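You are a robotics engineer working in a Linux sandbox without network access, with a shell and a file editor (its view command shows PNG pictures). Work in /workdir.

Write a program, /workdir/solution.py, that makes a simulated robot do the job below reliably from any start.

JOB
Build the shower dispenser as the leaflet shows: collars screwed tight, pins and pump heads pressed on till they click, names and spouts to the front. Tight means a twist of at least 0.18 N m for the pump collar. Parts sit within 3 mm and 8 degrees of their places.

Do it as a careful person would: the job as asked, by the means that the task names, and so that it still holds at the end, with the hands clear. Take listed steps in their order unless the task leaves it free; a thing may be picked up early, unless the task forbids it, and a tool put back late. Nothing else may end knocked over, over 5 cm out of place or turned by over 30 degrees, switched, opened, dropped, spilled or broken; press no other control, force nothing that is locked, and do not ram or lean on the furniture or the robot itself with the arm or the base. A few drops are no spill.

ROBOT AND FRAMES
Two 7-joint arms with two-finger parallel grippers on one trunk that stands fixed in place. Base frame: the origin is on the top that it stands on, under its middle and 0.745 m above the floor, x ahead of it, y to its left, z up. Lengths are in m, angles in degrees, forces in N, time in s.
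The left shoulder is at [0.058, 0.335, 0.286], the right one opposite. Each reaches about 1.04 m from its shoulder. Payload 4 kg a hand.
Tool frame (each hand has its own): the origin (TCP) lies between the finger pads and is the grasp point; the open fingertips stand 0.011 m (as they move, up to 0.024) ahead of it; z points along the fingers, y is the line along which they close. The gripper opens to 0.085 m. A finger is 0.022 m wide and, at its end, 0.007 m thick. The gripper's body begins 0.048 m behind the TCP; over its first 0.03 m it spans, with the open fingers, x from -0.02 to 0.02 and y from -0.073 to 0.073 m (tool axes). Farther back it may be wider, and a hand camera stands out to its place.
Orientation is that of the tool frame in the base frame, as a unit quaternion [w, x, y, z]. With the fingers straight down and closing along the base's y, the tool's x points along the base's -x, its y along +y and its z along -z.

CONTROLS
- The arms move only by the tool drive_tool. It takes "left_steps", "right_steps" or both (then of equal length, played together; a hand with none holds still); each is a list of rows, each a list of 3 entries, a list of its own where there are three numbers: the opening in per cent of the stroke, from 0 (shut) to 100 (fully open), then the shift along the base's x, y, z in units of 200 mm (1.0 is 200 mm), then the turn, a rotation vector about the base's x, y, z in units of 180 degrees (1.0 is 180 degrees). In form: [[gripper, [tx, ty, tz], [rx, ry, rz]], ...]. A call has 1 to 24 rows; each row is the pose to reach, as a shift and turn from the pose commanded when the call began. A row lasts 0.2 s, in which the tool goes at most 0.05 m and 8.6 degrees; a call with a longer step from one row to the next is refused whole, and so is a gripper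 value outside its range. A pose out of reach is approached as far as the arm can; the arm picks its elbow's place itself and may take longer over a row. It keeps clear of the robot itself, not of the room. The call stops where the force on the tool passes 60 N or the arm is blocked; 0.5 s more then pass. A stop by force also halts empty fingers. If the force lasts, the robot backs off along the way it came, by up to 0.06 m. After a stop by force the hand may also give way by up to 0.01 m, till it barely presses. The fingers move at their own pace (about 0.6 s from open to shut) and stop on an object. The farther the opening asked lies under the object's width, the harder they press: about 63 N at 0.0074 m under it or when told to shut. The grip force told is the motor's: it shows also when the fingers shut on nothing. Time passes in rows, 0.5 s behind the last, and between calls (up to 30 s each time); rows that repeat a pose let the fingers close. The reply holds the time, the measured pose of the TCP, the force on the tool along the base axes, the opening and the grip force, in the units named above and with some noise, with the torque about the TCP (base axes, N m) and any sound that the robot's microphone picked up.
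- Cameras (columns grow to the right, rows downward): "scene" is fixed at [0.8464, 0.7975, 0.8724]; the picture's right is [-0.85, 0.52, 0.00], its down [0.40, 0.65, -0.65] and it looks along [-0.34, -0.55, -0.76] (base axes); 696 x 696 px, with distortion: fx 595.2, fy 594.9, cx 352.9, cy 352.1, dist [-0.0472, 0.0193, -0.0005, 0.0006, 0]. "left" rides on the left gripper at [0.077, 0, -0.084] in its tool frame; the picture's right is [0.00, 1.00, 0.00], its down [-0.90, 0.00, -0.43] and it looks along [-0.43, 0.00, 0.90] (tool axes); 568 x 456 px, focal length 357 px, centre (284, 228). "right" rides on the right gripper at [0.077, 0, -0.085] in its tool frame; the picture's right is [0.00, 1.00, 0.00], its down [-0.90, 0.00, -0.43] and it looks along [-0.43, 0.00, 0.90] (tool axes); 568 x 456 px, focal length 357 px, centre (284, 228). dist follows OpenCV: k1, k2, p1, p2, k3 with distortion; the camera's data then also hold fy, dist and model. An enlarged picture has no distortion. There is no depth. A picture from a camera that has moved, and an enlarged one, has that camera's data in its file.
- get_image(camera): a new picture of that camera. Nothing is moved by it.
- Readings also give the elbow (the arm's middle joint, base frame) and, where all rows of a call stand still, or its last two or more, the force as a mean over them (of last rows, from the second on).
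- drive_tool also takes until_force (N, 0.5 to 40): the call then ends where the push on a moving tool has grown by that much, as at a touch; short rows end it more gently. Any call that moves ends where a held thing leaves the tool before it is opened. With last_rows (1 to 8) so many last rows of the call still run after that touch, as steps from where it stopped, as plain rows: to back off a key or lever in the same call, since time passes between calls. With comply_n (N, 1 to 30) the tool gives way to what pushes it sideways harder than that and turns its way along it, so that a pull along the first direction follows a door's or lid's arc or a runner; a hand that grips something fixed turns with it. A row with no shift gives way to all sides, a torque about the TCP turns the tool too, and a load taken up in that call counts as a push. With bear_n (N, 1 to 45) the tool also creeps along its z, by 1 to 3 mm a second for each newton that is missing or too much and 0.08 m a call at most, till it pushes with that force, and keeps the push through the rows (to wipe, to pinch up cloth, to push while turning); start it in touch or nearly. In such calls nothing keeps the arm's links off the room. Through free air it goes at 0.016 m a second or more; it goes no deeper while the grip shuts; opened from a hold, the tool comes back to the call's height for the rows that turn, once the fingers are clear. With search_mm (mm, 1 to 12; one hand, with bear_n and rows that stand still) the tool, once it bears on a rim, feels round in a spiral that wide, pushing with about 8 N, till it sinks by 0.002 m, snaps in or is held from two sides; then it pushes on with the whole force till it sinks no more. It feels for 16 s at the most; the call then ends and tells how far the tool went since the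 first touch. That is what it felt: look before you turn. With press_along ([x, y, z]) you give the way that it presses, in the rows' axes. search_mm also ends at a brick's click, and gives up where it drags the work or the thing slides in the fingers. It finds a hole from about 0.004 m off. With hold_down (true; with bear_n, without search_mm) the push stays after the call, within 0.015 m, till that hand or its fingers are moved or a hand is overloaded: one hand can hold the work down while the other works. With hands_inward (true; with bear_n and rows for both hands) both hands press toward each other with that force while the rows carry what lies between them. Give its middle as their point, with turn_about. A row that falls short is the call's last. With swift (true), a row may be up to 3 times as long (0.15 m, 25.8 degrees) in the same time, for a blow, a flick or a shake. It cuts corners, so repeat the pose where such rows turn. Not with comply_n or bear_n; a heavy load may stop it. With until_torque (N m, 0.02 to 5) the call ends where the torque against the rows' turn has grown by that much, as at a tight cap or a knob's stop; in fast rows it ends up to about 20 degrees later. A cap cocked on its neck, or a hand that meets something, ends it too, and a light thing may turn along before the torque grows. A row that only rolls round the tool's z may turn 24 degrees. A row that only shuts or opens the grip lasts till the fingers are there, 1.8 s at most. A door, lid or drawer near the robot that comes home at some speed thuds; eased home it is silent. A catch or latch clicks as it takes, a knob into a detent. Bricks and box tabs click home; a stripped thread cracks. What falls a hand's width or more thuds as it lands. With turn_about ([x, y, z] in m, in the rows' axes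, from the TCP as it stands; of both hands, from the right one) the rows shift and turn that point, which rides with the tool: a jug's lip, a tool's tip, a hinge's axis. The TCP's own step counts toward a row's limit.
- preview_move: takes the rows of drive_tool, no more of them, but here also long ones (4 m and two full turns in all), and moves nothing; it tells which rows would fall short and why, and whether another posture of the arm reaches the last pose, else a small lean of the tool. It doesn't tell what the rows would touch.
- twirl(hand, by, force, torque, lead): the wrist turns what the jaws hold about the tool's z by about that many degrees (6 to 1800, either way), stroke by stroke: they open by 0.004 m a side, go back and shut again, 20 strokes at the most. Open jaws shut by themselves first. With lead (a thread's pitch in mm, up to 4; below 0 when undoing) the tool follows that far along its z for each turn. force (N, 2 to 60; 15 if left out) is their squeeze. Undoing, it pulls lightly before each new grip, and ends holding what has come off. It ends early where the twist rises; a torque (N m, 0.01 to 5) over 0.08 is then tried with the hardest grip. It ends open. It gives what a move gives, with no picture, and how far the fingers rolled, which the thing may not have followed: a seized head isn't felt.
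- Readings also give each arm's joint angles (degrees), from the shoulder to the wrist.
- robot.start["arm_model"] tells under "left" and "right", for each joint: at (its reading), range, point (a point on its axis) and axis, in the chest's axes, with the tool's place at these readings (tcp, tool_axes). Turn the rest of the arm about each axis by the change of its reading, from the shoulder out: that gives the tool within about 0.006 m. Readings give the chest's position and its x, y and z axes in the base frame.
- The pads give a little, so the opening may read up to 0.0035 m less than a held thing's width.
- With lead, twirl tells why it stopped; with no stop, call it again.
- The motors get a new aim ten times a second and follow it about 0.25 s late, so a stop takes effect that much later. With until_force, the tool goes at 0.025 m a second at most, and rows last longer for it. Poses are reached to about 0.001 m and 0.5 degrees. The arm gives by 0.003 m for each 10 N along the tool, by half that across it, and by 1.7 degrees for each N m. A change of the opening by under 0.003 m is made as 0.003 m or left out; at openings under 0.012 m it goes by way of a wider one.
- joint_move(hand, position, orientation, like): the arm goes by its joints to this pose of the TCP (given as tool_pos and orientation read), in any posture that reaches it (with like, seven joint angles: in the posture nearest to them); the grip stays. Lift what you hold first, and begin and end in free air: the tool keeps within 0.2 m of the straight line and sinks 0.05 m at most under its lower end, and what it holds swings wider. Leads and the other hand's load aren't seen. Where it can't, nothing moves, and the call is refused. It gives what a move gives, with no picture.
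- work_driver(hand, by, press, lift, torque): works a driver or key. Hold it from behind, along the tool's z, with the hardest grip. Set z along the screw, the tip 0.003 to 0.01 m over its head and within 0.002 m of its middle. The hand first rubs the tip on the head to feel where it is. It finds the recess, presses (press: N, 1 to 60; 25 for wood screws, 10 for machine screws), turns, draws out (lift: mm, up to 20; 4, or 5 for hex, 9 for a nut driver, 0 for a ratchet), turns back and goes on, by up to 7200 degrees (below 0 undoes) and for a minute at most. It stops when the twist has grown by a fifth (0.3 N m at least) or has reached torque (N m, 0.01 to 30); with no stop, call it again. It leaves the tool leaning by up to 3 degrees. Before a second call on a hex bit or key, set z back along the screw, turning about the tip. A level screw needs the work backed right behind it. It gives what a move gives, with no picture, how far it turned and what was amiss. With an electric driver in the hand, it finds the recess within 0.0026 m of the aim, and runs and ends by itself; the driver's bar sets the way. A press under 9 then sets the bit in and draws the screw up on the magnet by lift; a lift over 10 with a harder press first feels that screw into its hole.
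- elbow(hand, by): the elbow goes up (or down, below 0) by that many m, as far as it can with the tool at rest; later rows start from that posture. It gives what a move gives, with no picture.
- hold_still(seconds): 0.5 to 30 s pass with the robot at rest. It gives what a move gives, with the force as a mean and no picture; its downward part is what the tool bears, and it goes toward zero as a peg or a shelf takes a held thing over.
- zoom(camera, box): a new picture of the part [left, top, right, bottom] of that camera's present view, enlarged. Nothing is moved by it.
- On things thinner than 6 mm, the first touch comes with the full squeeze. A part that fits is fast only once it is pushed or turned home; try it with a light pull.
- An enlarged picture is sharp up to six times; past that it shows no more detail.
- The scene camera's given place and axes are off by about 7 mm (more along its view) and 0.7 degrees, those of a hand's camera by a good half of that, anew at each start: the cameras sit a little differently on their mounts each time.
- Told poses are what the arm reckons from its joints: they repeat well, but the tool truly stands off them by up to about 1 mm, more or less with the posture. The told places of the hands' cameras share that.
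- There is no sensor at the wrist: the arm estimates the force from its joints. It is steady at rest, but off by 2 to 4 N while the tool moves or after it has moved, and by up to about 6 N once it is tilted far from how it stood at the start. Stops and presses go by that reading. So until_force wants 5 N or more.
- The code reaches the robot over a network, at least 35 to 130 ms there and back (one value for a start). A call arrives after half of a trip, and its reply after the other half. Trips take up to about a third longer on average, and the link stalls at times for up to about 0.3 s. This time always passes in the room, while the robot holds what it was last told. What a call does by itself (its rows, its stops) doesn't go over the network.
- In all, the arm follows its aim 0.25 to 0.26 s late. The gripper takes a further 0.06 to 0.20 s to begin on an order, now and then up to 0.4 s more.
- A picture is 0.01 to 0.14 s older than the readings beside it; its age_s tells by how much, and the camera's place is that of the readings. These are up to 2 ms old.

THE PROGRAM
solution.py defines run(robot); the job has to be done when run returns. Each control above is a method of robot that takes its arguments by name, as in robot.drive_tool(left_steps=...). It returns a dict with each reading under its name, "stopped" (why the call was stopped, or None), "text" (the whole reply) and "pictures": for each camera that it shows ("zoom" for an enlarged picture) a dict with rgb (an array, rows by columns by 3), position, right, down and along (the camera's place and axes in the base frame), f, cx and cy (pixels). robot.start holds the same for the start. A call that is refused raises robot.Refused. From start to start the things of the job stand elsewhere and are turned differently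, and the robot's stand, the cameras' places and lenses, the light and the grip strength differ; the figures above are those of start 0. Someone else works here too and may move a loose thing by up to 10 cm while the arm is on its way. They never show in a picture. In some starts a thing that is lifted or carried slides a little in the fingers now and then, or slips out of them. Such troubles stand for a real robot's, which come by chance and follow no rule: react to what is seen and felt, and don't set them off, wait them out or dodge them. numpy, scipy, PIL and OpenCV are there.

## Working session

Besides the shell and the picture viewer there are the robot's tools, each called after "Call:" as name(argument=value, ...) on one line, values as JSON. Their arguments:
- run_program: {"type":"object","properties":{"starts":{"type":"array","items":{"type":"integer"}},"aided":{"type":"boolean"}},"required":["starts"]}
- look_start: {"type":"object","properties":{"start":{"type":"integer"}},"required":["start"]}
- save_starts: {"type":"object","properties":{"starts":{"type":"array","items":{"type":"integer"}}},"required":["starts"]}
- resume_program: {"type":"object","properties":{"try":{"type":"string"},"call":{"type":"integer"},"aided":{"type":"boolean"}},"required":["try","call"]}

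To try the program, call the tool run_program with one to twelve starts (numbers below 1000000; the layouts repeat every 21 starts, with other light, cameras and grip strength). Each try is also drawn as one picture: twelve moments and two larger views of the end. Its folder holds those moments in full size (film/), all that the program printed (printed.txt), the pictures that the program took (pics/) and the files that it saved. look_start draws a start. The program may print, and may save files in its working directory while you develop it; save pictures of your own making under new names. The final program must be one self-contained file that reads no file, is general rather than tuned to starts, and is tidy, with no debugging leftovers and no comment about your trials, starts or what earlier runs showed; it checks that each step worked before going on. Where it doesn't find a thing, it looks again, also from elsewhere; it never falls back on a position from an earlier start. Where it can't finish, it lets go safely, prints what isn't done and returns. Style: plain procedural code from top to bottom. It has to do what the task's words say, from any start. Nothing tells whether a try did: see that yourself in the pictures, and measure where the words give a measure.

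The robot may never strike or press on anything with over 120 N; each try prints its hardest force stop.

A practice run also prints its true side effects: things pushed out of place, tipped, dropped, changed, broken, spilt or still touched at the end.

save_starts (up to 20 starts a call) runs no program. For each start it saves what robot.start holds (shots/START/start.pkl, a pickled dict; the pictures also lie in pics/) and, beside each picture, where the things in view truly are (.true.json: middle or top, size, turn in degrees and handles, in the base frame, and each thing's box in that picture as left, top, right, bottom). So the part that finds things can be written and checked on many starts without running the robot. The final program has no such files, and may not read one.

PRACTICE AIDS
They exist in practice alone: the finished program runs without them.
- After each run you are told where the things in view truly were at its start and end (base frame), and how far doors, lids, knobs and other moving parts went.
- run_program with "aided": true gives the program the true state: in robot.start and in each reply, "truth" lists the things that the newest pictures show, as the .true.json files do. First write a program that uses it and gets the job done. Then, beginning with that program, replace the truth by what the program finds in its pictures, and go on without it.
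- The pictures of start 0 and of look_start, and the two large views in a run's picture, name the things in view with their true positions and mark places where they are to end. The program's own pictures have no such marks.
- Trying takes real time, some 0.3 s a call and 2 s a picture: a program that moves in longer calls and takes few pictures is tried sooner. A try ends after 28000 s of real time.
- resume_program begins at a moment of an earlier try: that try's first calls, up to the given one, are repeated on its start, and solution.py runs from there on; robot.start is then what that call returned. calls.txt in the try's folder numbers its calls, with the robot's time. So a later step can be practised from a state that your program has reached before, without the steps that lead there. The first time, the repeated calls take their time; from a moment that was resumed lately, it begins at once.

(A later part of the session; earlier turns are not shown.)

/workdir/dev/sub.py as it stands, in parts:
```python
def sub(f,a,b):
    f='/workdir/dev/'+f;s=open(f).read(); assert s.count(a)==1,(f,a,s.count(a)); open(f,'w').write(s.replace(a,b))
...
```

```bash
cd /workdir; cat dev/p8_work.py
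```

```text
# ---------------------------------------------------------------- picking up

def step_aside(hand, part):
    """Move the hand a little to the side for a second view of a part, to the dispenser's front if it can. Tells whether there was room."""
    start, world, options = ARMS[hand]['aim'], obstacles(hand), []
    for rank, (x, y) in enumerate(((60, 0), (40, 0), (-45, 0), (0, 45), (0, -45))):
        T = shift(*WORK[:3, :3] @ [x, y, 12]) @ start
        view = dict(LENSES[hand], told=T @ MOUNT, blockers=[(fingers(width(hand)), T)])
        options.append((0.08 * rank - min(share_shown(view, part['body'], part['pose'], standing(part)), 0.7), T))
    for _, T in sorted(options, key=first):
        q = settle(hand, joints(hand)[None], T)[0]
        if len(postures(hand, T)[0]) and room(hand, q) > 8 and way_room(hand, joints(hand), q, hand_cloud(width(hand))[::3], world) > 8:
            return not glide(hand, T)
    return False


def locate(part, views, pose, shifts, slack):
    """Fit a part freely to the views, from the best of the shifts from a pose. Gives how well it agrees, and the pose."""
    others, body, best = standing(part), part['body'], (0.0, None)
    scores = np.mean([scan(view, body, pose, shifts, slack, others) for view in views], 0) - 0.004 / slack * np.linalg.norm(shifts * [1, 1, 0.2], axis=1)
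    for _ in range(3):
        start = shifts[scores.argmax()]
        scores[np.linalg.norm(shifts - start, axis=1) < 4 * slack] = -1
        T = fit([(view, body) for view in views], shift(*start) @ pose, (2, 2, 3, 3, 3, 4), slack * np.array([3, 2.4, 2]), others)[0]
        T = fit([(view, body) for view in views], T, (2, 2, 3, 3, 3, 4), (1, 0.7, 0.5, 0.4, 0.3), others)[0]
        colour = 'paper' if part['colour'] == 'black' else part['colour']
        score = np.average([agreement(view, body, colour, T, others) for view in views], weights=[share_shown(view, body, T, others) + 0.05 for view in views])
        if score > best[0] + 0.02:
            best = score, T
    return best


def measure(part, hand, least=LIKELY):
    """Look from two sides at a part that is in the dispenser and note its pose. Tells whether it was seen there."""
    wide, views = snap(hand, around(BASE, WORK)), [snap(hand, around(part['body'], part['pose'], 15))]
    if step_aside(hand, part):
        views.append(snap(hand, around(part['body'], part['pose'], 15)))
    sight_base([wide] + views)
    pose, near, heights = part['pose'], np.arange(-2, 2.1, 0.5), np.arange(-2, min(part['entry'], 30) + 3) - offset(part)[2]
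    found = [locate(part, views, pose, lattice(near, near, heights), 0.5)]
    if found[0][0] < CERTAIN:
        found.append(locate(part, views, pose, lattice(range(-10, 11, 2), range(-44, 45, 2), heights[::2]) @ WORK[:3, :3].T, 1.2))
    if found[0][0] < PLAIN and part['kind'] == 'plate':
        shifts = lattice((-1, 0, 1), range(-8, 9), heights) @ WORK[:3, :3].T
        found += [locate(part, views, tipped(part, pose, 'x', tilt), shifts, 0.8) for tilt in (-24, -12, 12, 24)]
    score, T = max(found, key=lambda pair: pair[0] + 0.05 * (pair is found[0]))
    log('measured', _s(T), score)
    if score > least:
        put_down(part, None, T, views[-1])
    return score > least


def examine(part, hand, view, way, T):
    """Look at a loose part from a second side too, and see whether it lies otherwise than at T. Gives how well it agrees, the way and the pose."""
    here, core, views = ARMS[hand]['aim'], where(part), [view]
    if step_aside(hand, part):
        views.append(snap(hand, around(part['body'], part['pose'], 22)))
        glide(hand, here)
    best = noted = weigh(views, part, way, T)
    for view in views:
        best = max(best, weigh(views, part, *recognise(part, view, core, 12)[1:]), key=first)
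    for view in views:
        if 0.25 < best[0] < PLAIN:
            aslant = weigh(views, part, *recognise_anyhow(part, view, core)[1:])
            if aslant[0] > best[0] and max(gap(aslant[2], best[2])) > 4:
                best = max(aslant, weigh(views, part, *recognise(part, view, apply(aslant[2], part['core']), 12)[1:]), key=first)
    log('examined', noted[0], best[0], _s(best[1]), _s(best[2]))
    return best if best[0] > noted[0] + 0.04 else noted


def inspect(part, hand):
    """Look at a part from where the hand stands and note how it lies. Tells whether it is where it was thought to be."""
    way, core, score = part['rest'], where(part), 0.0
    if way:
        view, others = snap(hand, around(part['body'], part['pose'], 22)), standing(part)
        score, T = refine_anyhow(view, part, part['pose'], others) if way is part['anyhow'] else refine(view, part, way, part['pose'], others)
        log('inspected', score, _s(way), _s(T))
        if score < PLAIN or part['lost_near'] is not None:
            score, way, T = examine(part, hand, view, way, T)
    else:
        here = ARMS[hand]['aim']
        seen = measure(part, hand)
        glide(hand, here)
        if seen:
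            return True
    if score < CERTAIN:
        lose(part, core if part['lost_near'] is None else part['lost_near'])
        part['mistaken'].append(core)
        if seek(part, snap(hand), np.vstack([tiles(core, 1), over_dispenser()]), max(score + 0.05, SURE), True):
            if score < DOUBTFUL or np.linalg.norm(where(part) - core) > 10:
                return False
        if score < DOUBTFUL:
            return False
        part['mistaken'].pop()
    put_down(part, way, T, view)
    return True


def lose(part, near):
    part.update(pose=None, grip=None, lost_near=np.array([near[0], near[1], MAT_TOP]))


def review(part, hand):
    """Look at the loose things round a part, and search for those that are gone. Tells whether the hand has stayed where it was."""
    view, gone = snap(hand), []
    for other in PARTS:
        way, T = other['rest'], other['pose']
        if other is not part and way and way is not other['anyhow'] and T is not None and np.linalg.norm(where(other) - where(part)) < 170:
            others = standing(other)
            if share_shown(view, way['body'], T, others) > 0.75:
                score, T = refine(view, other, way, T, others)
                log('review', other['name'], score, gap(T, other['pose'])) if score < 0.75 else 0
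                if score > CERTAIN:
                    put_down(other, way, T)
                elif score < 0.35 and not other['done']:
                    lose(other, where(other))
                    gone.append(other)
    gone = [other for other in gone if not seek(other, view, tiles(other['lost_near'], 1))]
    if gone:
        survey(gone)
    return not gone


def hopeful():
    """Whether it is worth going on: the part at hand has not used up its time for thought, and the arms have not run into things."""
    return time.process_time() < STATE['give_up'] and STATE['bumps'] < 2


def find(part):
    """Look for a part that is not where it was: with the scene camera, then from above."""
    lost, view = part['lost_near'] is not None, overview()
    if any(seek(part, view, spots, SURE, lost) for spots in regions(lost)):
        return True
    part['lost_near'] = part['lost_near'] if lost else WORK[:3, 3].copy()
    stations = apply(WORK, [(x, y, 0) for x, y in ((50, 0), (50, -250), (50, 250), (-90, 0), (-90, -300), (-90, 300), (50, -480), (50, 480))])
    stations = sorted([part['lost_near'], *stations], key=lambda station: np.linalg.norm(station - part['lost_near']))
    for (skip, least, anyhow), station in itertools.product(((0, SURE, lost), (4, DOUBTFUL, True)), stations):
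        hand = hopeful() and look_from(station, 380, skip)
        if hand:
            view = snap(hand)
            if any(seek(part, view, spots, least, anyhow) for spots in regions(anyhow)):
                return True
    return False


def back_off(hand):
    """Draw the hand back along its fingers."""
    T = ARMS[hand]['aim']
    return glide(hand, T @ shift(0, 0, -20), 10) or glide(hand, T @ shift(0, 0, -HOVER))


def come_over(part):
    """Plan a part's next leg, and bring the hand over the part till a close look bears the plan out. Gives the leg, or None."""
    seen, leg, before, looks = False, None, None, 0
    for _ in range(24):
        if not hopeful() or part['pose'] is None and not find(part):
            return None
        leg, before = plan(part, leg if leg and max(gap(before, part['pose'])) < 20 else None), part['pose']
        if leg is None:
            hand = looks < 2 and look_from(where(part), 220, 3 * looks, part)
            if not hand:
                return None
            seen = inspect(part, hand) and review(part, hand)
            looks += seen
            continue
        hand, hover = leg['hand'], part['pose'] @ leg['G'] @ shift(0, 0, -HOVER)
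        far, turned = gap(tool(hand), hover)
        if seen and far < 15 and turned < 12:
            return leg
        open_to(hand, leg['opening'])
        arrived = use(hand) and travel(hand, hover)
        if not arrived:
            part['failed'] += [(hand, part['pose'] @ leg['G'])] * 3
        seen = arrived and inspect(part, hand) and review(part, hand)
    return None


def holding(part, leg):
    return max(leg['across'] - part['squeeze'], 0) + 1 < width(leg['hand']) < leg['across'] + 3.5


def still_there(part, hand):
    """Whether a last look from close by shows a part where it was noted."""
    way, others = part['rest'], standing(part)
    body, colour = (way['body'], colour_of(part, way)) if way else (part['body'], 'paper')
    view = snap(hand, around(part['body'], part['pose'], 15))
    T = fit([(view, body)], part['pose'], (1.5, 1.5, 1, 1, 1, 1.5), (1.5, 1, 0.7, 0.5), others)[0]
    score, shown = agreement(view, body, colour, T, others), share_shown(view, body, T, others)
    log('last look', score, shown, gap(T, part['pose']))
    return score > 0.5 or shown < 0.15


def take(part, leg):
    """Grip a part and lift it. Tells whether the hand got hold of it."""
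    hand, hold = leg['hand'], part['pose'] @ leg['G']
    open_to(hand, leg['opening'])
    if not glide(hand, hold @ shift(0, 0, -30), 20, until_force=10) and (mishaps(part, hand, hold) > 4 or still_there(part, hand)):
        glide(hand, hold, 4.5, until_force=7)
    missed = apply(inverse(hold), tool(hand)[:3, 3])
    if missed[2] > -1.5:
        set_opening(hand, leg['across'] - part['squeeze'])
        if holding(part, leg):
            T, lift = ARMS[hand]['aim'], lift_height(part)
            part.update(grip=shift(-missed[0], 0, -missed[2]) @ inverse(leg['G']), pose=None, mistaken=[])
            glide(hand, raised(T, 12), 6) or glide(hand, raised(T, lift), 25)
            return True
        set_opening(hand, leg['opening'])
    part['failed'].append((hand, hold))
    glide(hand, hold @ shift(0, 0, -HOVER), 15)
    return False


# ---------------------------------------------------------------- putting down

def held(part, view):
    return view['tool'] @ part['grip']


def look_in_hand(part, view):
    """See how a part sits in the fingers. Tells whether it is there."""
    body, axes, expected = part['body'], view['tool'], held(part, view)
    T = fit([(view, body)], expected, (1.5, 0.3, 0.5, 0.7, 1.5, 1), (1.5, 1.2, 0.8, 0.5, 0.3, 0.3), axes=axes)[0]
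    score = agreement(view, body, part['colour'], T)
    if score < SURE or gap(T, expected)[0] > 1.5:
        reach = 8 + int(0.3 * np.abs(apply(part['grip'], corners(body))[:, 0]).max())
        shifts = lattice(range(-reach, reach + 1), [0], range(-10, 15)) @ axes[:3, :3].T
        pivot = axes @ shift(0, 0, 14)
        turned = [pivot @ turn('y', tilt) @ inverse(pivot) @ expected for tilt in range(-30, 31, 3)]
        scores = np.array([scan(view, body, U, shifts, 0.8) for U in turned]) - 0.04 / reach * np.linalg.norm(shifts, axis=1)
        for row in np.argsort(-scores.max(1))[:4]:
            U = shift(*shifts[scores[row].argmax()]) @ turned[row]
            U = fit([(view, body)], U, (3, 0.3, 3, 0.7, 4, 1), (1.5, 1.2, 0.8, 0.5, 0.3, 0.3), axes=axes)[0]
            agrees = agreement(view, body, part['colour'], U) - 0.03
            if agrees > score:
                score, T = agrees, U
    if score > 0.4:
        part['grip'] = inverse(axes) @ T
    return score > 0.4


def sight_base(views, in_hand=()):
    """Note the pose of the dispenser, with all that sits in it, as a hand's camera sees it, unless too little of it shows."""
    others = [thing for thing in standing() if thing is not FIXED['base']] + list(in_hand)
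    if max(len(edge_points(view, BASE, WORK, others)[0]) for view in views) < 100:
        return
    level, shifts = levelled(WORK), 0.5 * lattice(range(-7, 8), range(-7, 8), [0])
    scores = np.mean([scan(view, BASE, level, shifts, 0.5, others) for view in views], 0) - 0.01 * np.linalg.norm(shifts, axis=1)
    T = fit([(view, BASE) for view in views], shift(*shifts[scores.argmax()]) @ level, (3, 3, 1.5, 0.15, 0.15, 1), (1.2, 1, 0.8, 0.6, 0.5, 0.4), others)[0]
    for part in PARTS:
        if part['pose'] is not None and part['rest'] is None:
            part['pose'] = T @ inverse(WORK) @ part['pose']
    set_base(T)


def sight_place(part, hand):
    """Look at a held part and at its place. Gives how the place is shifted by the part under it, or None if the held part is not seen."""
    below, mouth = part['onto'], raised(WORK @ part['place'], min(part['entry'], 30))
    wide = snap(hand, around(BASE, WORK))
    close = snap(hand, np.vstack([around(part['body'], tool(hand) @ part['grip']), around(part['body'], mouth)]))
    if not look_in_hand(part, close):
        return None
    in_hand = [(part['body']['solids'], held(part, close))]
    sight_base([wide, close], in_hand)
    if not below:
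        return np.eye(4)
    others, top = standing(below) + in_hand, [0, 0, below['body']['hi'][2]]
    T = align(close, below['body'], below['pose'], 0.3, others=others)
    below['pose'] = fit([(close, below['body'])], T, (2, 2, 0.1, 0.2, 0.2, 0.5), (1, 0.7, 0.5, 0.4, 0.3), others)[0]
    return shift(*(apply(below['pose'], top) - apply(WORK @ below['place'], top))[:2], 0)


def as_it_hangs(part, world):
    """Goals on the mat for a held part, with the fingers straight down however it may sit in them."""
    for spot, yaw in itertools.product(free_spots(world), range(0, 360, 60)):
        T = turn('z', yaw) @ DOWN @ part['grip']
        under = np.r_[apply(T, part['core'])[:2], placed(part_cloud(part), [T])[:, 2].min()]
        yield dict(pose=shift(*spot - under) @ T, way=part['anyhow'], entry=10, drop=30)


def choose_goal(part, leg, keep=True):
    """Keep a leg's goal if the part can go there as it now sits in the fingers, or else choose another. Tells whether there is one."""
    PLANNED.clear()
    world, G = surroundings(part), inverse(part['grip'])
    home = goals_at(part, WORK @ part['place']) * (keep and not leg['goal']['way'])
    stops = (goal for T, way in stopovers(part, world) for goal in goals_at(part, T, way))
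    for goals in ([leg['goal']] * keep, home, stops, as_it_hangs(part, world)):
        best = np.inf
        for goal in sorted(goals, key=lambda goal: (goal['pose'] @ G)[2, 2]):
            lean = angle((goal['pose'] @ G)[:3, 2], [0, 0, -1])
            if lean < 77 and lean / 20 + 0.5 < best:
                cost, height = landing(part, leg['hand'], G, leg['across'], goal, world)
                if cost + lean / 20 < best:
                    best, choice = cost + lean / 20, dict(goal=goal, height=height)
        if best < np.inf:
            leg.update(choice)
            return True
    return False


def feel_round(hand):
    """Feel round for the way in, from where a held part bears on a rim."""
    drive(hand, [ARMS[hand]['aim']] * 2, bear_n=10, search_mm=3, press_along=[0, 0, -1])
    ARMS[hand]['aim'] = tool(hand)


def push_home(hand, most):
    """Push straight down from a touch, harder and harder up to most newtons. Tells whether a click was heard."""
    start, clicks = tool(hand), STATE['clicks']
    for _ in range(16):
        lacking = most - STATE['reply'][hand + '_ft_force'][2]
        if lacking < 0 or STATE['clicks'] > clicks or tool(hand)[2, 3] < start[2, 3] - 18:
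            break
        drift = (tool(hand) - start)[:2, 3]
        if glide(hand, shift(*-0.6 * drift, -np.clip(0.3 * lacking, 1.5, 4)) @ ARMS[hand]['aim']):
            break
    glide(hand, frame(np.r_[start[:2, 3], tool(hand)[2, 3]], start[:3, :3]))
    return STATE['clicks'] > clicks


def lower(part, leg, T, attempt):
    """Lower a held part till the tool is at T or the part stops. Tells whether it may be let go there."""
    hand, goal = leg['hand'], leg['goal']
    if glide(hand, raised(T, goal['entry'] + 6), 5, until_force=7) and tool(hand)[2, 3] > T[2, 3] + goal['entry'] + 8:
        return False
    glide(hand, raised(T, leg['height']), 4, until_force=7)
    if not goal['way'] and holding(part, leg):
        if tool(hand)[2, 3] - T[2, 3] > goal['drop'] + 1 + 5 * part['clicks'] * (not attempt):
            feel_round(hand)
        if part['clicks'] and tool(hand)[2, 3] - T[2, 3] < part['entry'] - 4 * (part['kind'] == 'pin') + 1:
            part['fast'] = push_home(hand, 50 if T[2, 2] < -0.95 else 14)
    short = tool(hand)[2, 3] - T[2, 3]
    log('short', short)
    if short < leg['height'] - 1 and not part['clicks']:
        glide(hand, raised(ARMS[hand]['aim'], leg['height'] - short))
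    return part['fast'] or holding(part, leg) and short < (leg['height'] + 10 if goal['way'] else goal['drop'] + 1)


def let_go(part, leg):
    set_opening(leg['hand'], leg['across'] + LET_GO)
    near = tool(leg['hand'])[:3, 3]
    back_off(leg['hand'])
    lose(part, near)


def put(part, leg):
    """Carry a held part to its leg's goal, or else to a stopover, and let it go there. Tells whether that was done."""
    hand, tries = leg['hand'], 0
    for _ in range(10):
        goal = leg['goal']
        arrived = holding(part, leg) and travel(hand, raised(goal['pose'] @ inverse(part['grip']), goal['entry'] + 30), part)
        if not holding(part, leg):
            return False
        if arrived and not goal['way']:
            error = sight_place(part, hand)
        else:
            error = np.eye(4) if look_in_hand(part, snap(hand, around(part['body'], tool(hand) @ part['grip'], 15))) else None
        if not choose_goal(part, leg, tries < 4):
            return False
        if arrived and (error is not None or goal['way']) and leg['goal'] is goal:
            there = goal['pose'] if goal['way'] else error @ goal['pose']
            T = there @ inverse(part['grip'])
            if lower(part, leg, T, tries):
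                let_go(part, leg)
                if goal['way'] is not part['anyhow']:
                    put_down(part, goal['way'], there)
                return True
            glide(hand, raised(T, goal['entry'] + 30), 15)
            if goal['way'] and holding(part, leg):
                FIXED['unknown thing %d' % len(FIXED)] = [rod(25, 0, 25)], shift(*apply(there, part['core'])[:2], MAT_TOP)
        tries = 0 if tries == 4 else tries + 1
    return False


# ---------------------------------------------------------------- checking and fastening

def offset(part):
    """How far a part is off its place, in the work frame."""
    return apply(inverse(WORK) @ part['pose'], part['core']) - apply(part['place'], part['core'])


def askew(part):
    """By how many degrees a part is turned or tilted from its place."""
    T = inverse(WORK) @ part['pose']
    turned = abs(wrap(heading(T[:, 0]) * part['turns'])) / max(part['turns'], 1)
    return max(turned, angle(T[:3, 2], [0, 0, 1]))


def seated(part):
    """Whether a part sits in its place, or as far in as it goes before it is pressed or screwed home."""
    if part['pose'] is None or part['rest']:
        return False
    aside, high, slack = np.linalg.norm(offset(part)[:2]), offset(part)[2], 1.5 * bool(part['onto'] or part['fast'])
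    return aside < 2.7 + 2.5 * slack and askew(part) < 6 + slack and high < 2.7 + (part['rests_at'] + 6) * bool(part['rests_at']) * (not part['fast'])


def come_upright(part, tips, opening):
    """Bring a hand with its fingers straight down over a part in the dispenser, and look at the part.

    Gives the hand and the pose that has the fingertips on the part's axis at the height tips over the mat, or None.
    """
    world, options = surroundings(part), []
    for hand, yaw in itertools.product(HANDS, range(0, 360, 30)):
        T = WORK @ shift(*part['place'][:2, 3], tips + fingertip(opening)) @ turn('z', yaw) @ DOWN
        if hand_room(T, opening - 2, opening, world) > 0.5:
            cost = max(arm_cost(raised(T, up), hand, world) for up in (0, HOVER))
            options.append((cost + (hand != STATE['busy']) + gap(tool(hand), T)[1] / 200, hand, T))
    for cost, hand, T in sorted(options, key=first)[:3]:
        open_to(hand, opening)
        if cost < np.inf and use(hand) and travel(hand, raised(T, HOVER)) and measure(part, hand):
            if not seated(part):
                return None
            top = apply(part['pose'], [0, 0, part['body']['hi'][2]])
            T = frame(np.r_[top[:2], WORK[2, 3] + tips + fingertip(opening)], T[:3, :3])
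            glide(hand, raised(T, HOVER - 15))
            return hand, T
    return None


def press(part):
    """Press a pin or a head home with the shut fingertips."""
    stance = come_upright(part, part['place'][2, 3] + part['body']['hi'][2], 0)
    if stance:
        hand, T = stance
        glide(hand, raised(T, offset(part)[2] + 8), 15)
        glide(hand, raised(T, -3), 4, until_force=7)
        part['fast'] = push_home(hand, 52) or tool(hand)[2, 3] < T[2, 3] + 1.5
        back_off(hand)


TWIST, LEAST_TWIST = 0.3, 0.23
PITCH = 3.0
SWEEP = 120


def roll_to(hand, place, wrist):
    """Roll the upright tool till its last joint stands at the angle wrist, and bring it to the place."""
    start, by = ARMS[hand]['aim'], wrist - ARMS[hand]['sense'][6] * joints(hand)[6]
    count = int(abs(by) / 7) + 1
    shares = (np.arange(count) + 1) / count
    upright = (turn('z', heading(start[:, 0]) + 180) @ DOWN)[:3, :3]
    drive(hand, [frame(start[:3, 3] + k * (place - start[:3, 3]), upright) @ turn('z', k * by) for k in shares])


def tighten(part):
    """Screw a collar down till the twist has risen to TWIST, in strokes that keep the wrist far from its limits."""
    stance = come_upright(part, 108.7, 42)
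    if stance:
        hand, T = stance
        high = offset(part)[2]
        roll_to(hand, ARMS[hand]['aim'][:3, 3], -SWEEP / 2)
        if not glide(hand, raised(frame(T[:3, 3], ARMS[hand]['aim'][:3, :3]), np.clip(high - 3, 0, 4)), 8, until_force=10):
            for _ in range(13):
                stopped = command('twirl', hand=hand, by=SWEEP, force=20, torque=TWIST, lead=PITCH)['stopped']
                ARMS[hand].update(aim=tool(hand), opening=width(hand))
                log('stroke', joints(hand), six(inverse(WORK) @ tool(hand)))
                if stopped:
                    slips_at = re.search(r'about ([0-9.]+) N m', stopped)
                    part['fast'] = 'torque asked' in stopped or bool(slips_at) and float(slips_at[1]) >= LEAST_TWIST
                    break
                high -= PITCH * SWEEP / 360
                roll_to(hand, raised(T, np.clip(high - 3, 0, 4))[:3, 3], -SWEEP / 2)
        back_off(hand)
```

```bash
cd /workdir; cat dev/p9_run.py dev/p2_parts.py; cat dev/build.py
```

```text
# ---------------------------------------------------------------- the job

PATIENCE = 900.0


def bring(part, leg):
    """Take a part along a leg of its way. Tells whether that has put it into the dispenser."""
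    if not take(part, leg):
        return False
    if put(part, leg):
        return not leg['goal']['way']
    hand, goal = leg['hand'], leg['goal']
    near = tool(hand)[:3, 3]
    if holding(part, leg):
        glide(hand, raised(ARMS[hand]['aim'], 25 - near[2]), 4, until_force=6)
        let_go(part, leg)
    elif not goal['way'] and np.linalg.norm((tool(hand) @ part['grip'] - goal['pose'])[:2, 3]) < 10:
        let_go(part, leg)
        put_down(part, None, goal['pose'])
        if measure(part, hand, SURE):
            return True
    lose(part, near)
    return False


def make_room(part):
    """Put aside the nearest loose part that hems in a part or its place. Tells whether there was one that could be taken."""
    cloud = placed(part_cloud(part), [part['pose'], WORK @ part['place']])
    loose = [p for p in PARTS if p is not part and not p['done'] and p['pose'] is not None and p['rest'] and not p['rest']['by_holder']]
    for apart, other in sorted(((clearance(cloud, [(p['body']['solids'], p['pose'])], 70.0), p) for p in loose), key=first):
        leg = apart < 70 and come_over(other)
        if leg:
            bring(other, leg)
            return True
    return False


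def fasten(part):
    """Check a part that has been put in, and press or screw it home if it needs that. Tells whether it is done."""
    seen = part['kind'] == 'collar' or measure(part, STATE['busy'])
    for _ in range(3):
        if seen and seated(part) and part['rests_at'] and not part['fast']:
            (press if part['clicks'] else tighten)(part)
            part['pose'] = raised(part['pose'], -offset(part)[2] * part['fast'])
            seen = measure(part, STATE['busy'])
    if part['fast'] and not seated(part):
        hand = look_from(where(part), 220, 0, part)
        seen = hand and measure(part, hand)
    return seated(part) and (part['fast'] or seen and not part['rests_at'])


def fit_part(part):
    """Bring a part to its place, fasten it and check it. Tells whether it is done."""
    STATE['give_up'] = time.process_time() + PATIENCE
    for _ in range(16):
        leg = come_over(part)
        if seated(part) or leg and bring(part, leg):
            if fasten(part):
                return True
            if part['fast']:
                return False
        elif leg is None and (part['pose'] is None or not make_room(part)):
            return False
    return False


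def get_ready(robot):
    """Raise the arms, set the cameras right and find the dispenser and the parts. Tells whether that worked."""
    STATE.update(robot=robot, reply=robot.start, steady=False, busy='left', clicks=0, bumps=0, give_up=time.process_time() + PATIENCE)
    read_arms(robot.start)
    LENSES.update({name: as_view(picture, name) for name, picture in robot.start['pictures'].items()})
    PARTS[:] = kit()
    for hand in HANDS:
        glide(hand, raised(tool(hand), 430 - tool(hand)[2, 3]))
    for hand in HANDS:
        park(hand)
        calibrate(hand)
    if not find_workplace():
        return False
    survey(PARTS)
    for part in PARTS:
        if part['pose'] is None:
            find(part)
    tubes = [dict(new_part('empty tube', 'tube', 'wood'), done=True) for part in PARTS if part['kind'] == 'pin' and not part['holder']]
    PARTS.extend(tubes)
    survey(tubes)
    return True


def run(robot):
    try:
        if get_ready(robot):
            for part in PARTS:
                part['done'] = part['done'] or fit_part(part)
                if not part['done']:
                    break
    except robot.Refused as trouble:
        print('Stopped:', trouble)
    for hand in HANDS:
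        park(hand)
    missing = [part['name'] for part in PARTS if not part['done']]
    print('Not done: ' + ', '.join(missing) if missing else 'The dispenser is built.')
# ---------------------------------------------------------------- the kit
# The work frame lies on the mat under the middle pocket: x points to the dispenser's front, y along its bar.

MAT_TOP = 12.0
POCKETS = {'green': -62.0, 'orange': 0.0, 'blue': 62.0}
SIDES = (-1, 1)
DOWN = turn('y', 180)

MAT = shape([box(-80, 210, -391, 391, -MAT_TOP, 0)], 12)
MAT_RIM = shape(MAT['solids'], 3)
TABLE_FRONT = 255.0
BASE = shape(
    [box(-28.8, 85.7, -111.8, 111.8, 0, 5.6), box(34.9, 86, -95, 95, 5.6, 11), box(37.6, 83.5, -91.2, 91.2, 5.6, 11, cut=True),
     box(23, 27, -111.8, 111.8, 5.6, 33.8), box(-28.8, -23, -111.8, 111.8, 5.6, 51.7)]
    + [s for k in SIDES for s in (box(-23, 23, k * 85, k * 111.8, 5.6, 69.5), rod(9.8, 69.5, 88.8, 0, k * 100), box(-23, 23, k * 23, k * 39, 5.6, 33.6),
                                  rod(4.4, 87.6, 88.8, 0, k * 100, cut=True), rod(3.4, 86, 87.6, 0, k * 100, cut=True))]
    + [s for k in SIDES for y in POCKETS.values() for s in (box(27, 35.8, y + k * 22.8, y + k * 25.9, 5.6, 25.8),
                                                            box(33.2, 35.8, y + k * 19.8, y + k * 22.8, 5.6, 25.8))])
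STOPS = [box(x, x + 26, k * 96, k * 121, 0, 8) for x in (-38, 69) for k in SIDES] + [box(-28.8, 85.7, -111.8, 111.8, -12, 5.6)]
LEAFLET = shape([box(-5, 0, -210, 210, 0, 297)]
                + [box(-1, 0, y + 1, y + 100, z + 1, z + 86, cut=True) for y in (-202, -101, 0, 101) for z in (8, 95, 182)], 8)
LEANING = turn('y', -30)
TRUNK = [rod(55, 0, 100), box(-130, 45, -35, 35, 50, 105), rod(28, 100, 1200, -20)]


def rest(pose, holder=(), by_holder=False):
    """A way for a part to lie: its pose over the surface, the wooden holder under it in the part's frame, and whether that is the plainer to see."""
    return dict(pose=pose, holder=list(holder), by_holder=by_holder)


def kind(solids, core, turns, rests, grips, step, keep=None, **facts):
    """core is a point in the part's bulk; turns tells how many turns about z leave it the same, 0 for a round part.

    A grip is a point between the pads, a turn that takes y to the closing line, the width, and how far the fingertips reach past the point.
    Among the facts: entry is how far over its place the part begins to be guided, drop how far over it it may be let go,
    and lean how far the tool may lean as it puts the part in; a part that clicks or is screwed stops at rests_at till then.
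    detail is its shape with edges that are too many or too alike to fit it by.
    """
    body = dict(shape(solids, step, keep), core=np.array(core, float))
    for way in rests:
        way['body'] = both = shape(solids + [s for s in way['holder'] if s['edges']], step, keep)
        depth = np.max([depth_in(s, both['P'] + both['radius'][:, None] * both['n1']) for s in solids], 0)
        both.update(dict(own=depth < -3) if way['by_holder'] else dict(own=depth > -0.05, core=body['core']))
    return dict({'squeeze': 8, 'rests_at': 0, 'clicks': False, 'detail': body, **facts}, body=body, core=body['core'], size=float(np.linalg.norm(body['hi'] - body['lo'])),
                turns=turns, rests=rests, anyhow=dict(rest(None), body=body), grips=grips)


def lying(height, tilt=90, axis='y'):
    return rest(shift(0, 0, height) @ turn(axis, tilt))


UPRIGHT = np.eye(4)
ALONG_X, ALONG_Y, ALONG_Z = turn('z', 90), np.eye(4), turn('x', 90)
ALL_ROUND = [turn('z', yaw) for yaw in range(0, 180, 30)]
LABEL_ROWS = [19, 21, 23]
PIN_TUBE = [rod(6.5, -23, 0)]
GRID = [box(-18, 18, -86, 86, 15, 21)] + [box(k * 15, k * 18, -86, 86, 0, 15) for k in SIDES]
SLOTS = [box(-15, 15, y - 2.8, y + 2.8, 15, 21, cut=True) for y in np.linspace(-79.3, 79.3, 18)]
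KINDS = dict(
    trough=kind([box(-22, 22, -90, 90, 0, 3)]
                + [s for k in SIDES for s in (box(k * 19, k * 22, -90, 90, 3, 16), box(-19, 19, k * 87, k * 90, 3, 16))],
                (0, 0, 8), 2, [rest(UPRIGHT), lying(16, 180), lying(22), lying(90, 90, 'x')],
                [((k * 20.5, y, 12), ALONG_X, 3, 4) for y in (12, -12, 35, -35, 60, -60) for k in SIDES]
                + [((x, y, 8), line, across, 4) for x, line, across in ((0, ALONG_X, 44), (14, ALONG_Z, 16), (-14, ALONG_Z, 16)) for y in (0, 72, -72)],
                3, entry=6, drop=3, lean=16),
    grid=kind(GRID + [SLOTS[k] for k in (0, 1, 6, 11, 16, 17)], (0, 0, 15), 2, [rest(UPRIGHT), lying(21, 180), lying(18), lying(86, 90, 'x')],
              [((0, y, 16), ALONG_X, 36, 4) for y in (0, 20, -20, 42, -42, 62, -62)]
              + [((0, y, 8), ALONG_X, 36, 4) for y in (0, 70, -70)]
              + [((k * 11, y, 10.5), ALONG_Z, 21, 4) for k in SIDES for y in (0, 70, -70)], 3, entry=13, drop=9, lean=16, detail=shape(GRID + SLOTS, 3)),
    plate=kind([box(-2.5, 2.5, -22, 22, 0, 30, 0.8)], (0, 0, 18), 1,
               [rest(UPRIGHT, [box(i * 2.9, i * 8, k * 11, k * 19, 0, 9, edges=False) for i in SIDES for k in SIDES]), lying(2.5), lying(22, 90, 'x')],
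               [((0, y, z), ALONG_X, 5, 4) for y, z in ((0, 25), (0, 5), (17, 15), (-17, 15))] + [((0, 0, z), ALONG_Y, 44, 4) for z in (24, 15, 6)]
               + [((0, y, 15), ALONG_Z, 30, 4) for y in (0, 14, -14)], 1.2, entry=22, drop=8, lean=76),
    bottle=kind([box(-22, 22, -22, 22, 0, 82, 2.5), rod(11, 82, 103.2), rod(7.5, 102, 103.2, cut=True)], (0, 0, 45), 4, [rest(UPRIGHT), lying(22)],
                [((0, 0, z), line, 44, 12) for z in (68, 52, 16) for line in (ALONG_X, ALONG_Y)],
                2, lambda P: (np.hypot(P[:, 0], P[:, 1]) > 14) | (P[:, 2] > 88), entry=64, drop=3, lean=46, squeeze=5),
    bar=kind([box(-17.9, 17.9, -111.9, 111.9, 0, 5.9)] + [rod(13.4, 4.9, 5.9, 0, y, cut=True) for y in POCKETS.values()]
             + [rod(4.5, 4.9, 5.9, 0, k * 100, cut=True) for k in SIDES], (0, 0, 3), 2,
             [rest(shift(0, 0, 10), [box(-20, 20, k * 79, k * 87, -10, 0, edges=False) for k in SIDES]), rest(UPRIGHT)],
             [((0, y, 3), ALONG_X, 36, 3.5) for y in (0, 31, -31, 85, -85)] + [((k * 12, 0, 3), ALONG_Z, 6, 4) for k in SIDES], 2.5, entry=22, drop=4, lean=16),
    pin=kind([rod(7.5, 0, 11), rod(6, 11, 12.5), rod(3, -20, 0, fillet=1)], (0, 0, 6), 0,
             [rest(shift(0, 0, 23), PIN_TUBE), lying(7.5), lying(12.5, 180)],
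             [((0, 0, z), line, across, 4.5) for z, across in ((6, 15), (8, 15), (-12, 6)) for line in ALL_ROUND] + [((0, 0, -3.7), ALONG_Z, 32.5, 4.5)],
             1, entry=21, drop=10, lean=61, rests_at=7, clicks=True),
    pump=kind([rod(10.5, 0, 1.3), rod(6, 1.3, 20, fillet=0.8), rod(3.5, 20, 31, fillet=1), rod(7, -29, 0), rod(5, -35, -29, edges=False), rod(2.5, -96, -29)],
              (0, 0, 10), 0, [rest(shift(0, 0, 98), [rod(11.1, -98, 0)], True), lying(10.5, 85.2)],
              [((0, 0, z), line, across, 8) for z, across in ((12, 12), (-15, 14)) for line in ALL_ROUND] + [((0, 0, z), ALONG_Y, 5, 4) for z in (-52, -82)],
              1.5, lambda P: np.abs(P[:, 2] + 33.5) > 5, entry=96, drop=12, lean=61),
    collar=kind([rod(14.5, 0, 19), rod(13.3, 19, 20), rod(6.4, 17, 20, cut=True), rod(11.8, 0, 17, cut=True)], (0, 0, 12), 0,
                [rest(UPRIGHT), lying(20, 180), lying(14.5)], [((0, 0, 11), line, 29, 7) for line in ALL_ROUND] + [((0, 0, 10), ALONG_Z, 20, 7)],
                1.2, entry=46, drop=10, lean=61, rests_at=7),
    head=kind([rod(12, 0, 10), rod(13, 10, 18.3, fillet=2.5), box(0, 50, -3.4, 3.4, 12.3, 16.8, 1), rod(2.2, 8.3, 12.3, 46.5, edges=False), rod(5, 0, 1.3, cut=True)],
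              (0, 0, 11), 1, [rest(UPRIGHT), lying(18.3, 180), lying(13, 90, 'x'), lying(13, -90, 'x')],
              [((0, 0, 11), turn('z', yaw), 26, 7) for yaw in (0, 30, -30)]
              + [((0, 0, 9.2), ALONG_Z, 18.3, 7), ((18.5, 0, 14.5), ALONG_X, 63, 5), ((31, 0, 14.5), ALONG_Y, 6.8, 4), ((31, 0, 14.5), ALONG_Z, 4.5, 4)],
              1.2, entry=11, drop=8, lean=61, rests_at=7, clicks=True),
    tube=kind([rod(6.5, 0, 23), rod(3.6, 21, 23, cut=True)], (0, 0, 12), 0, [rest(UPRIGHT)], [], 1))


def new_part(name, kind_name, colour, place=None, onto=None):
    return dict(KINDS[kind_name], name=name, kind=kind_name, colour=colour, place=place, onto=onto,
                pose=None, rest=None, holder=None, grip=None, lost_near=None, fast=False, done=False, failed=[], mistaken=[])


def kit():
    """The parts in the leaflet's order, each with its place in the work frame and the part that it goes onto."""
    trough = new_part('drip trough', 'trough', 'white', shift(60.4, 0, 6))
    parts = [trough, new_part('drip grid', 'grid', 'black', shift(60.4, 0, 9), trough)]
    parts += [new_part(c + ' name plate', 'plate', c, shift(30.05, y, 12)) for c, y in POCKETS.items()]
    row = [new_part(c + ' bottle', 'bottle', c, shift(0, y, 6)) for c, y in POCKETS.items()]
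    parts += row + [new_part('locking bar', 'bar', 'black', shift(0, 0, 89))]
    parts += [new_part(name + ' pin', 'pin', 'red', shift(0, y, 95)) for name, y in (('first', -100), ('second', 100))]
    for name, colour, z in (('pump', 'white', 111.3), ('collar', 'chrome', 95), ('head', 'black', 132)):
        layer = [new_part('%s of the %s bottle' % (name, c), name, colour, shift(0, POCKETS[c], z), onto) for c, onto in zip(POCKETS, row)]
        parts, row = parts + layer, layer if name == 'pump' else row
    return parts


# ---------------------------------------------------------------- the gripper

MOUNT = frame((76.75, 0, -85), Rotation.from_euler('zyx', [90, -25.5, 0], degrees=True).as_matrix())
STROKE = 85.0


def fingertip(opening):
    """How far the fingertips stand ahead of the tool point."""
    return float(np.sqrt(57.15 ** 2 - (opening / 2 - 6) ** 2) - 33.1)


def fingers(opening):
    g, tip = opening / 2, fingertip(opening)
    return [s for k in SIDES for s in (
        box(-11, 11, k * g, k * (g + 6.7), tip - 37.5, tip), box(-7.5, 7.5, k * (g + 6.7), k * (g + 12.7), tip - 38, tip - 7),
        box(-19.5, 19.5, k * g, k * (g + 14), tip - 58, tip - 38), box(-14, 14, k * (g + 14), k * (g + 31), tip - 60, tip - 40),
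        box(-19.5, 19.5, 0, k * max(g + 31, 62), -100, max(tip - 58, -48)))]


HAND = [rod(39, -170, -98), box(-55, -30, -14, 14, -122, -83), box(35, 99, -14, 14, -122, -83), box(35, 79, -47, 47, -168, -139)]


def pads(opening):
    """The finger pads without their rounded corners and their hidden backs."""
    g, tip = opening / 2 + 0.05, fingertip(opening)
    return shape([box(-11, 11, k * g, k * (g + 6.6), tip - 37.5, tip) for k in SIDES], 1.0,
                 lambda P: ~((P[:, 2] > tip - 4) & (np.abs(P[:, 0]) > 7)) & ~((np.abs(P[:, 1]) > g + 2) & (P[:, 0] < 10) & (P[:, 2] < tip - 1)))
"""build.py [extra files]: parts p0..p9 plus the given files -> solution.py (without extras the log lines are left out)"""
import sys,glob,re
fs=sorted(glob.glob('/workdir/dev/p[0-9]*.py'))+sys.argv[1:]
s='\n\n\n'.join(open(f).read().strip('\n') for f in fs)+'\n'
if not sys.argv[1:]: s=re.sub(r'(?m)^ *log\(.*\n','',s)
open('/workdir/solution.py','w').write(s)
```

```bash
cd /workdir; cat dev/sub.py; python - <<'E'
import sys; sys.path.insert(0,'/workdir/dev')
exec(open('/workdir/dev/sub.py').read())
E
cat dev/p5_move.py
```

```text
def sub(f,a,b):
    f='/workdir/dev/'+f;s=open(f).read(); assert s.count(a)==1,(f,a,s.count(a)); open(f,'w').write(s.replace(a,b))
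def between_(f,a,b,new):
    f='/workdir/dev/'+f;s=open(f).read();i=s.index(a);j=s.index(b,i) if b else len(s);open(f,'w').write(s[:i]+new+s[j:])
# ---------------------------------------------------------------- what stands where

FIXED = {}
PARTS = []
CLOUDS = {}
TABLE = [box(-1500, 1500, -1500, 1500, -100, 0)], np.eye(4)
BEHIND_TRUNK = [box(-1000, -20, -28, 28, 0, 1200)], np.eye(4)


def standing(*skip):
    """Solids and poses of all that is known to stand on the table, but for the given parts and their holders."""
    rest_of_kit = [p for p in PARTS if not any(p is s for s in skip)]
    return (list(FIXED.values()) + [(p['body']['solids'], p['pose']) for p in rest_of_kit if p['pose'] is not None]
            + [p['holder'] for p in rest_of_kit if p['holder']])


def support(point, margin=0.0):
    """The height of the mat or the table under a point, with the mat taken as wider by a margin."""
    mat, (x, y, _) = MAT['solids'][0], apply(inverse(FIXED['mat'][1]), point)
    return MAT_TOP if mat['lo'][0] - margin < x < mat['hi'][0] + margin and abs(y) < mat['hi'][1] + margin else 0.0


def arm_points(hand, q):
    """Points along the upper arm, the forearm and the wrist for rows of joint angles."""
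    T, points, _ = forward(hand, q)
    knots = [points[:, 1], points[:, 3], points[:, 5], T[:, :3, 3] - 200 * T[:, :3, 2]]
    spans = (np.linspace(0.35, 1, 7), np.linspace(0.1, 1, 8), np.linspace(0.3, 1, 3))
    return np.concatenate([a + k * (b - a) for a, b, span in zip(knots, knots[1:], spans) for k in span])


def arm_solids(hand):
    links = [box(x - 45, x + 45, y - 45, y + 45, z - 45, z + 45) for x, y, z in arm_points(hand, joints(hand))]
    return [(links, np.eye(4)), (HAND + fingers(width(hand)), tool(hand))]


def robot_feet():
    return [(TRUNK, np.eye(4))] + [([rod(48, 0, 330, *arm['shoulder'][:2])], np.eye(4)) for arm in ARMS.values()]


def surroundings(part=None):
    """All that a hand has to keep clear of while it holds or grips the part, but for the other arm."""
    return standing(part) + ([part['holder']] if part and part['holder'] else []) + [TABLE, BEHIND_TRUNK] + robot_feet()


def obstacles(hand, part=None):
    return surroundings(part) + arm_solids(HANDS[hand == 'left'])


def hand_cloud(opening):
    """Points on the gripper in the tool frame, each with the room that it needs."""
    key = round(opening * 2) / 2
    if key not in CLOUDS:
        solids = fingers(key)
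        tips = [s for s in solids if s['hi'][2] > fingertip(key) - 10]
        groups = (skin(tips, 3.5), 0), (skin([s for s in solids if s['hi'][2] < fingertip(key) - 10], 8), 2), (skin(HAND, 12), 6)
        CLOUDS[key] = np.vstack([np.column_stack([points, np.full(len(points), need)]) for points, need in groups])
    return CLOUDS[key]


def clearance(cloud, world, enough=25.0):
    """The least room between points, each with its need, and the solids of the world; enough at the most."""
    least, low, high = enough, (cloud[:, :3] - cloud[:, 3:]).min(0), (cloud[:, :3] + cloud[:, 3:]).max(0)
    for solids, T in world:
        hull = bounds(solids)
        reach = apply(T, corners(hull))
        if (reach.min(0) > high + least).any() or (reach.max(0) < low - least).any():
            continue
        near = cloud[cloud[:, 2] - cloud[:, 3] < reach[:, 2].max() + least]
        local = apply(inverse(T), near[:, :3])
        close = -depth_in(hull, local) - near[:, 3] < least
        if close.any():
            least = min(least, *((-depth_in(s, local[close]) - near[close, 3]).min() for s in solids if not s['cut']))
    return float(least)


def distances(points, world):
    """How far each point is from the nearest solid of the world, or 50 mm at the most."""
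    least = np.full(len(points), 50.0)
    for solids, T in world:
        local = apply(inverse(T), points)
        if depth_in(bounds(solids), local).max() > -50:
            least = np.min([least] + [-depth_in(s, local) for s in solids if not s['cut']], 0)
    return least


def part_cloud(part, step=6):
    points = skin(part['body']['solids'], step)
    return np.column_stack([points, np.zeros(len(points))])


def placed(cloud, poses):
    return np.vstack([np.column_stack([apply(T, cloud[:, :3]), cloud[:, 3]]) for T in poses])


def arm_cloud(hand, q):
    points = arm_points(hand, q)
    return np.column_stack([points, np.full(len(points), 60)])


# ---------------------------------------------------------------- moving

def drive(hand, poses, **options):
    """Lead the tool through the poses, one a row. Gives why it was stopped, or None."""
    arm = ARMS[hand]
    for row in range(0, len(poses), 24):
        aim, chunk = arm['aim'], poses[row:row + 24]
        rows = [[float(np.clip(arm['opening'] / STROKE * 100, 0, 100)), ((T[:3, 3] - aim[:3, 3]) / 200).tolist(),
                 (rotvec(T[:3, :3] @ aim[:3, :3].T) / np.pi).tolist()] for T in chunk]
        stopped = command('drive_tool', **{hand + '_steps': rows}, **options)['stopped']
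        arm['aim'] = tool(hand) if stopped else chunk[-1]
        if stopped:
            return stopped
    return None


def glide(hand, T, pace=35.0, **options):
    """Go straight to T, by pace mm a row."""
    start = ARMS[hand]['aim']
    far, turned = gap(start, T)
    count = int(max(far / pace, turned / 7)) + 1
    return drive(hand, [between(start, T, (k + 1) / count) for k in range(count)], **options)


def set_opening(hand, opening):
    ARMS[hand]['opening'] = float(np.clip(opening, 0, STROKE))
    drive(hand, [ARMS[hand]['aim']])


def open_to(hand, opening):
    if abs(opening - ARMS[hand]['opening']) > 2:
        set_opening(hand, opening)


def joint_path(a, b):
    return a + np.linspace(0, 1, int(np.abs(b - a).max() / 3) + 4)[:, None] * (b - a)


def stages(hand, a, b):
    """Postures that part the way from a to b so that the arm keeps to it: it would not where a way bows, sinks or sways a load."""
    poses = forward(hand, joint_path(a, b))[0]
    places, ups, shares = poses[:, :3, 3], poses[:, 2, :3], np.linspace(0, 1, len(poses))[:, None]
    bow = np.linalg.norm(places - places[0] - shares * (places[-1] - places[0]), axis=1).max()
    arc = np.radians(angle(ups[0], ups[-1]) + 0.1)
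    sway = max(map(angle, ups, np.sin(arc - shares * arc) * ups[0] + np.sin(shares * arc) * ups[-1]))
    if bow > 140 or places[:, 2].min() < places[[0, -1], 2].min() - 30 or sway > 4 and STATE['reply'][hand + '_gripper_force'] > 5:
        return stages(hand, a, (a + b) / 2) + stages(hand, (a + b) / 2, b)
    return [b]


def swing(hand, goal, halvings=2):
    """Go by the joints to the posture goal, in halves where the way is refused. Gives why it was stopped, or None."""
    for q in stages(hand, joints(hand), goal):
        T = forward(hand, q)[0][0]
        x, y, z, w = Rotation.from_matrix(T[:3, :3]).as_quat()
        try:
            stopped = command('joint_move', hand=hand, position=(T[:3, 3] / 1000).tolist(), orientation=[w, x, y, z], like=q.tolist())['stopped']
            ARMS[hand]['aim'] = tool(hand) if stopped else T
            STATE['bumps'] += 'blocked' in str(stopped)
        except STATE['robot'].Refused:
            stopped = (swing(hand, (q + joints(hand)) / 2, halvings - 1) or swing(hand, q, halvings - 1)) if halvings else 'refused'
        if stopped:
            return stopped
    return None


def lifted(hand, q, level):
    """The posture like q with the tool at the level, drawn in toward the shoulder as far as its reach asks."""
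    arm, T = ARMS[hand], forward(hand, q)[0][0]
    if level < T[2, 3] + 1:
        return q
    goal = raised(T, level - T[2, 3])
    wrist = goal[:3, 3] - arm['lengths'][2] * goal[:3, 2] - arm['shoulder']
    spare = np.sqrt(max((arm['lengths'][:2].sum() - 10) ** 2 - wrist[2] ** 2, 0)) - np.linalg.norm(wrist[:2])
    goal[:2, 3] += min(spare, 0) * unit(wrist[:2])
    for share in (0.33, 0.67, 1):
        q = settle(hand, np.atleast_2d(q), between(T, goal, share), 2)[0]
    return q


def way_room(hand, a, b, cloud, world):
    """The least room on the way by the joints from posture a to posture b."""
    path = joint_path(a, b)
    if room(hand, b) < min(room(hand, a), 1) - 0.1:
        return -100.0
    least = clearance(arm_cloud(hand, path), world)
    return least if least < 0 else min(least, clearance(placed(cloud, forward(hand, path)[0]), world))


def route(hand, start, ends, cloud, world, levels):
    """The postures over the start and over one of the ends between which the arm can swing; None if there are none."""
    best, found = 2.0, None
    for (up, down), end in itertools.product(levels, ends):
        a, b = lifted(hand, start, up), lifted(hand, end, down)
        least = way_room(hand, a, b, cloud, world)
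        if least > best and min(way_room(hand, start, a, cloud, world), way_room(hand, b, end, cloud, world)) > -6:
            best, found = least, (a, b)
            if least > 16:
                break
    return found


def ways_out(hand, cloud, world):
    """Roomy postures near the present one, on the way to which the arm gets no nearer to what cramps it."""
    def rooms(q):
        points = np.vstack([arm_cloud(hand, q), placed(cloud, forward(hand, q)[0])])
        return np.array([clearance(points, [thing], 20.0) for thing in world])

    start, chance = joints(hand), np.random.default_rng(0)
    least = np.minimum(rooms(start), 6) - 3
    for spread in np.linspace(8, 35, 400):
        q = start + chance.normal(0, spread, 7)
        if room(hand, q) > 10 and way_room(hand, q, q, cloud, world) > 15 and (rooms(joint_path(start, q)) > least).all():
            yield q


def travel(hand, T, part=None):
    """Bring the tool to T over all that is known, with the part that it holds. Tells whether it got there."""
    world, start = obstacles(hand, part), joints(hand)
    cloud = hand_cloud(width(hand))[::3]
    if part:
        cloud = np.vstack([cloud, placed(part_cloud(part, 8), [part['grip']])])
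    far, turned = gap(tool(hand), T)
    if far < 90 and turned < 25:
        end = settle(hand, start[None], T)[0]
        if room(hand, end) > 8 and way_room(hand, start, end, cloud, world) > (2 if far < 25 else 6):
            return not glide(hand, T)
    ends, costs = postures(hand, T)
    ends = ends[np.argsort(costs + np.abs(ends - start).max(1) / 150)]
    ends = [q for q in ends[:12] if clearance(arm_cloud(hand, q), world) > 0][:4]
    levels = [(z, z) for z in (0, 110, 145) * bool(part) + (180, 220, 270, 330, 400, 480)] + [(220, 0), (0, 220), (400, 0), (0, 400)]
    for q in itertools.chain([start], itertools.islice(ways_out(hand, cloud, world), 6)) if ends else ():
        over = route(hand, q, ends, cloud, world, levels)
        if over:
            stopped = (q is not start and swing(hand, q) or over[0] is not q and glide(hand, forward(hand, over[0])[0][0])
                       or swing(hand, over[1]) or gap(ARMS[hand]['aim'], T)[0] > 0.5 and glide(hand, T))
            return not stopped
    return False


def park(hand):
    """Take an arm up and aside, out of the other arm's way and of the scene camera's view."""
    shoulder = ARMS[hand]['shoulder']
    T = shift(shoulder[0], shoulder[1], 430) @ turn('z', 70 * np.sign(shoulder[1])) @ shift(340, 0, 0) @ turn('z', 180) @ DOWN
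    return gap(tool(hand), T)[0] < 5 or travel(hand, T)
```

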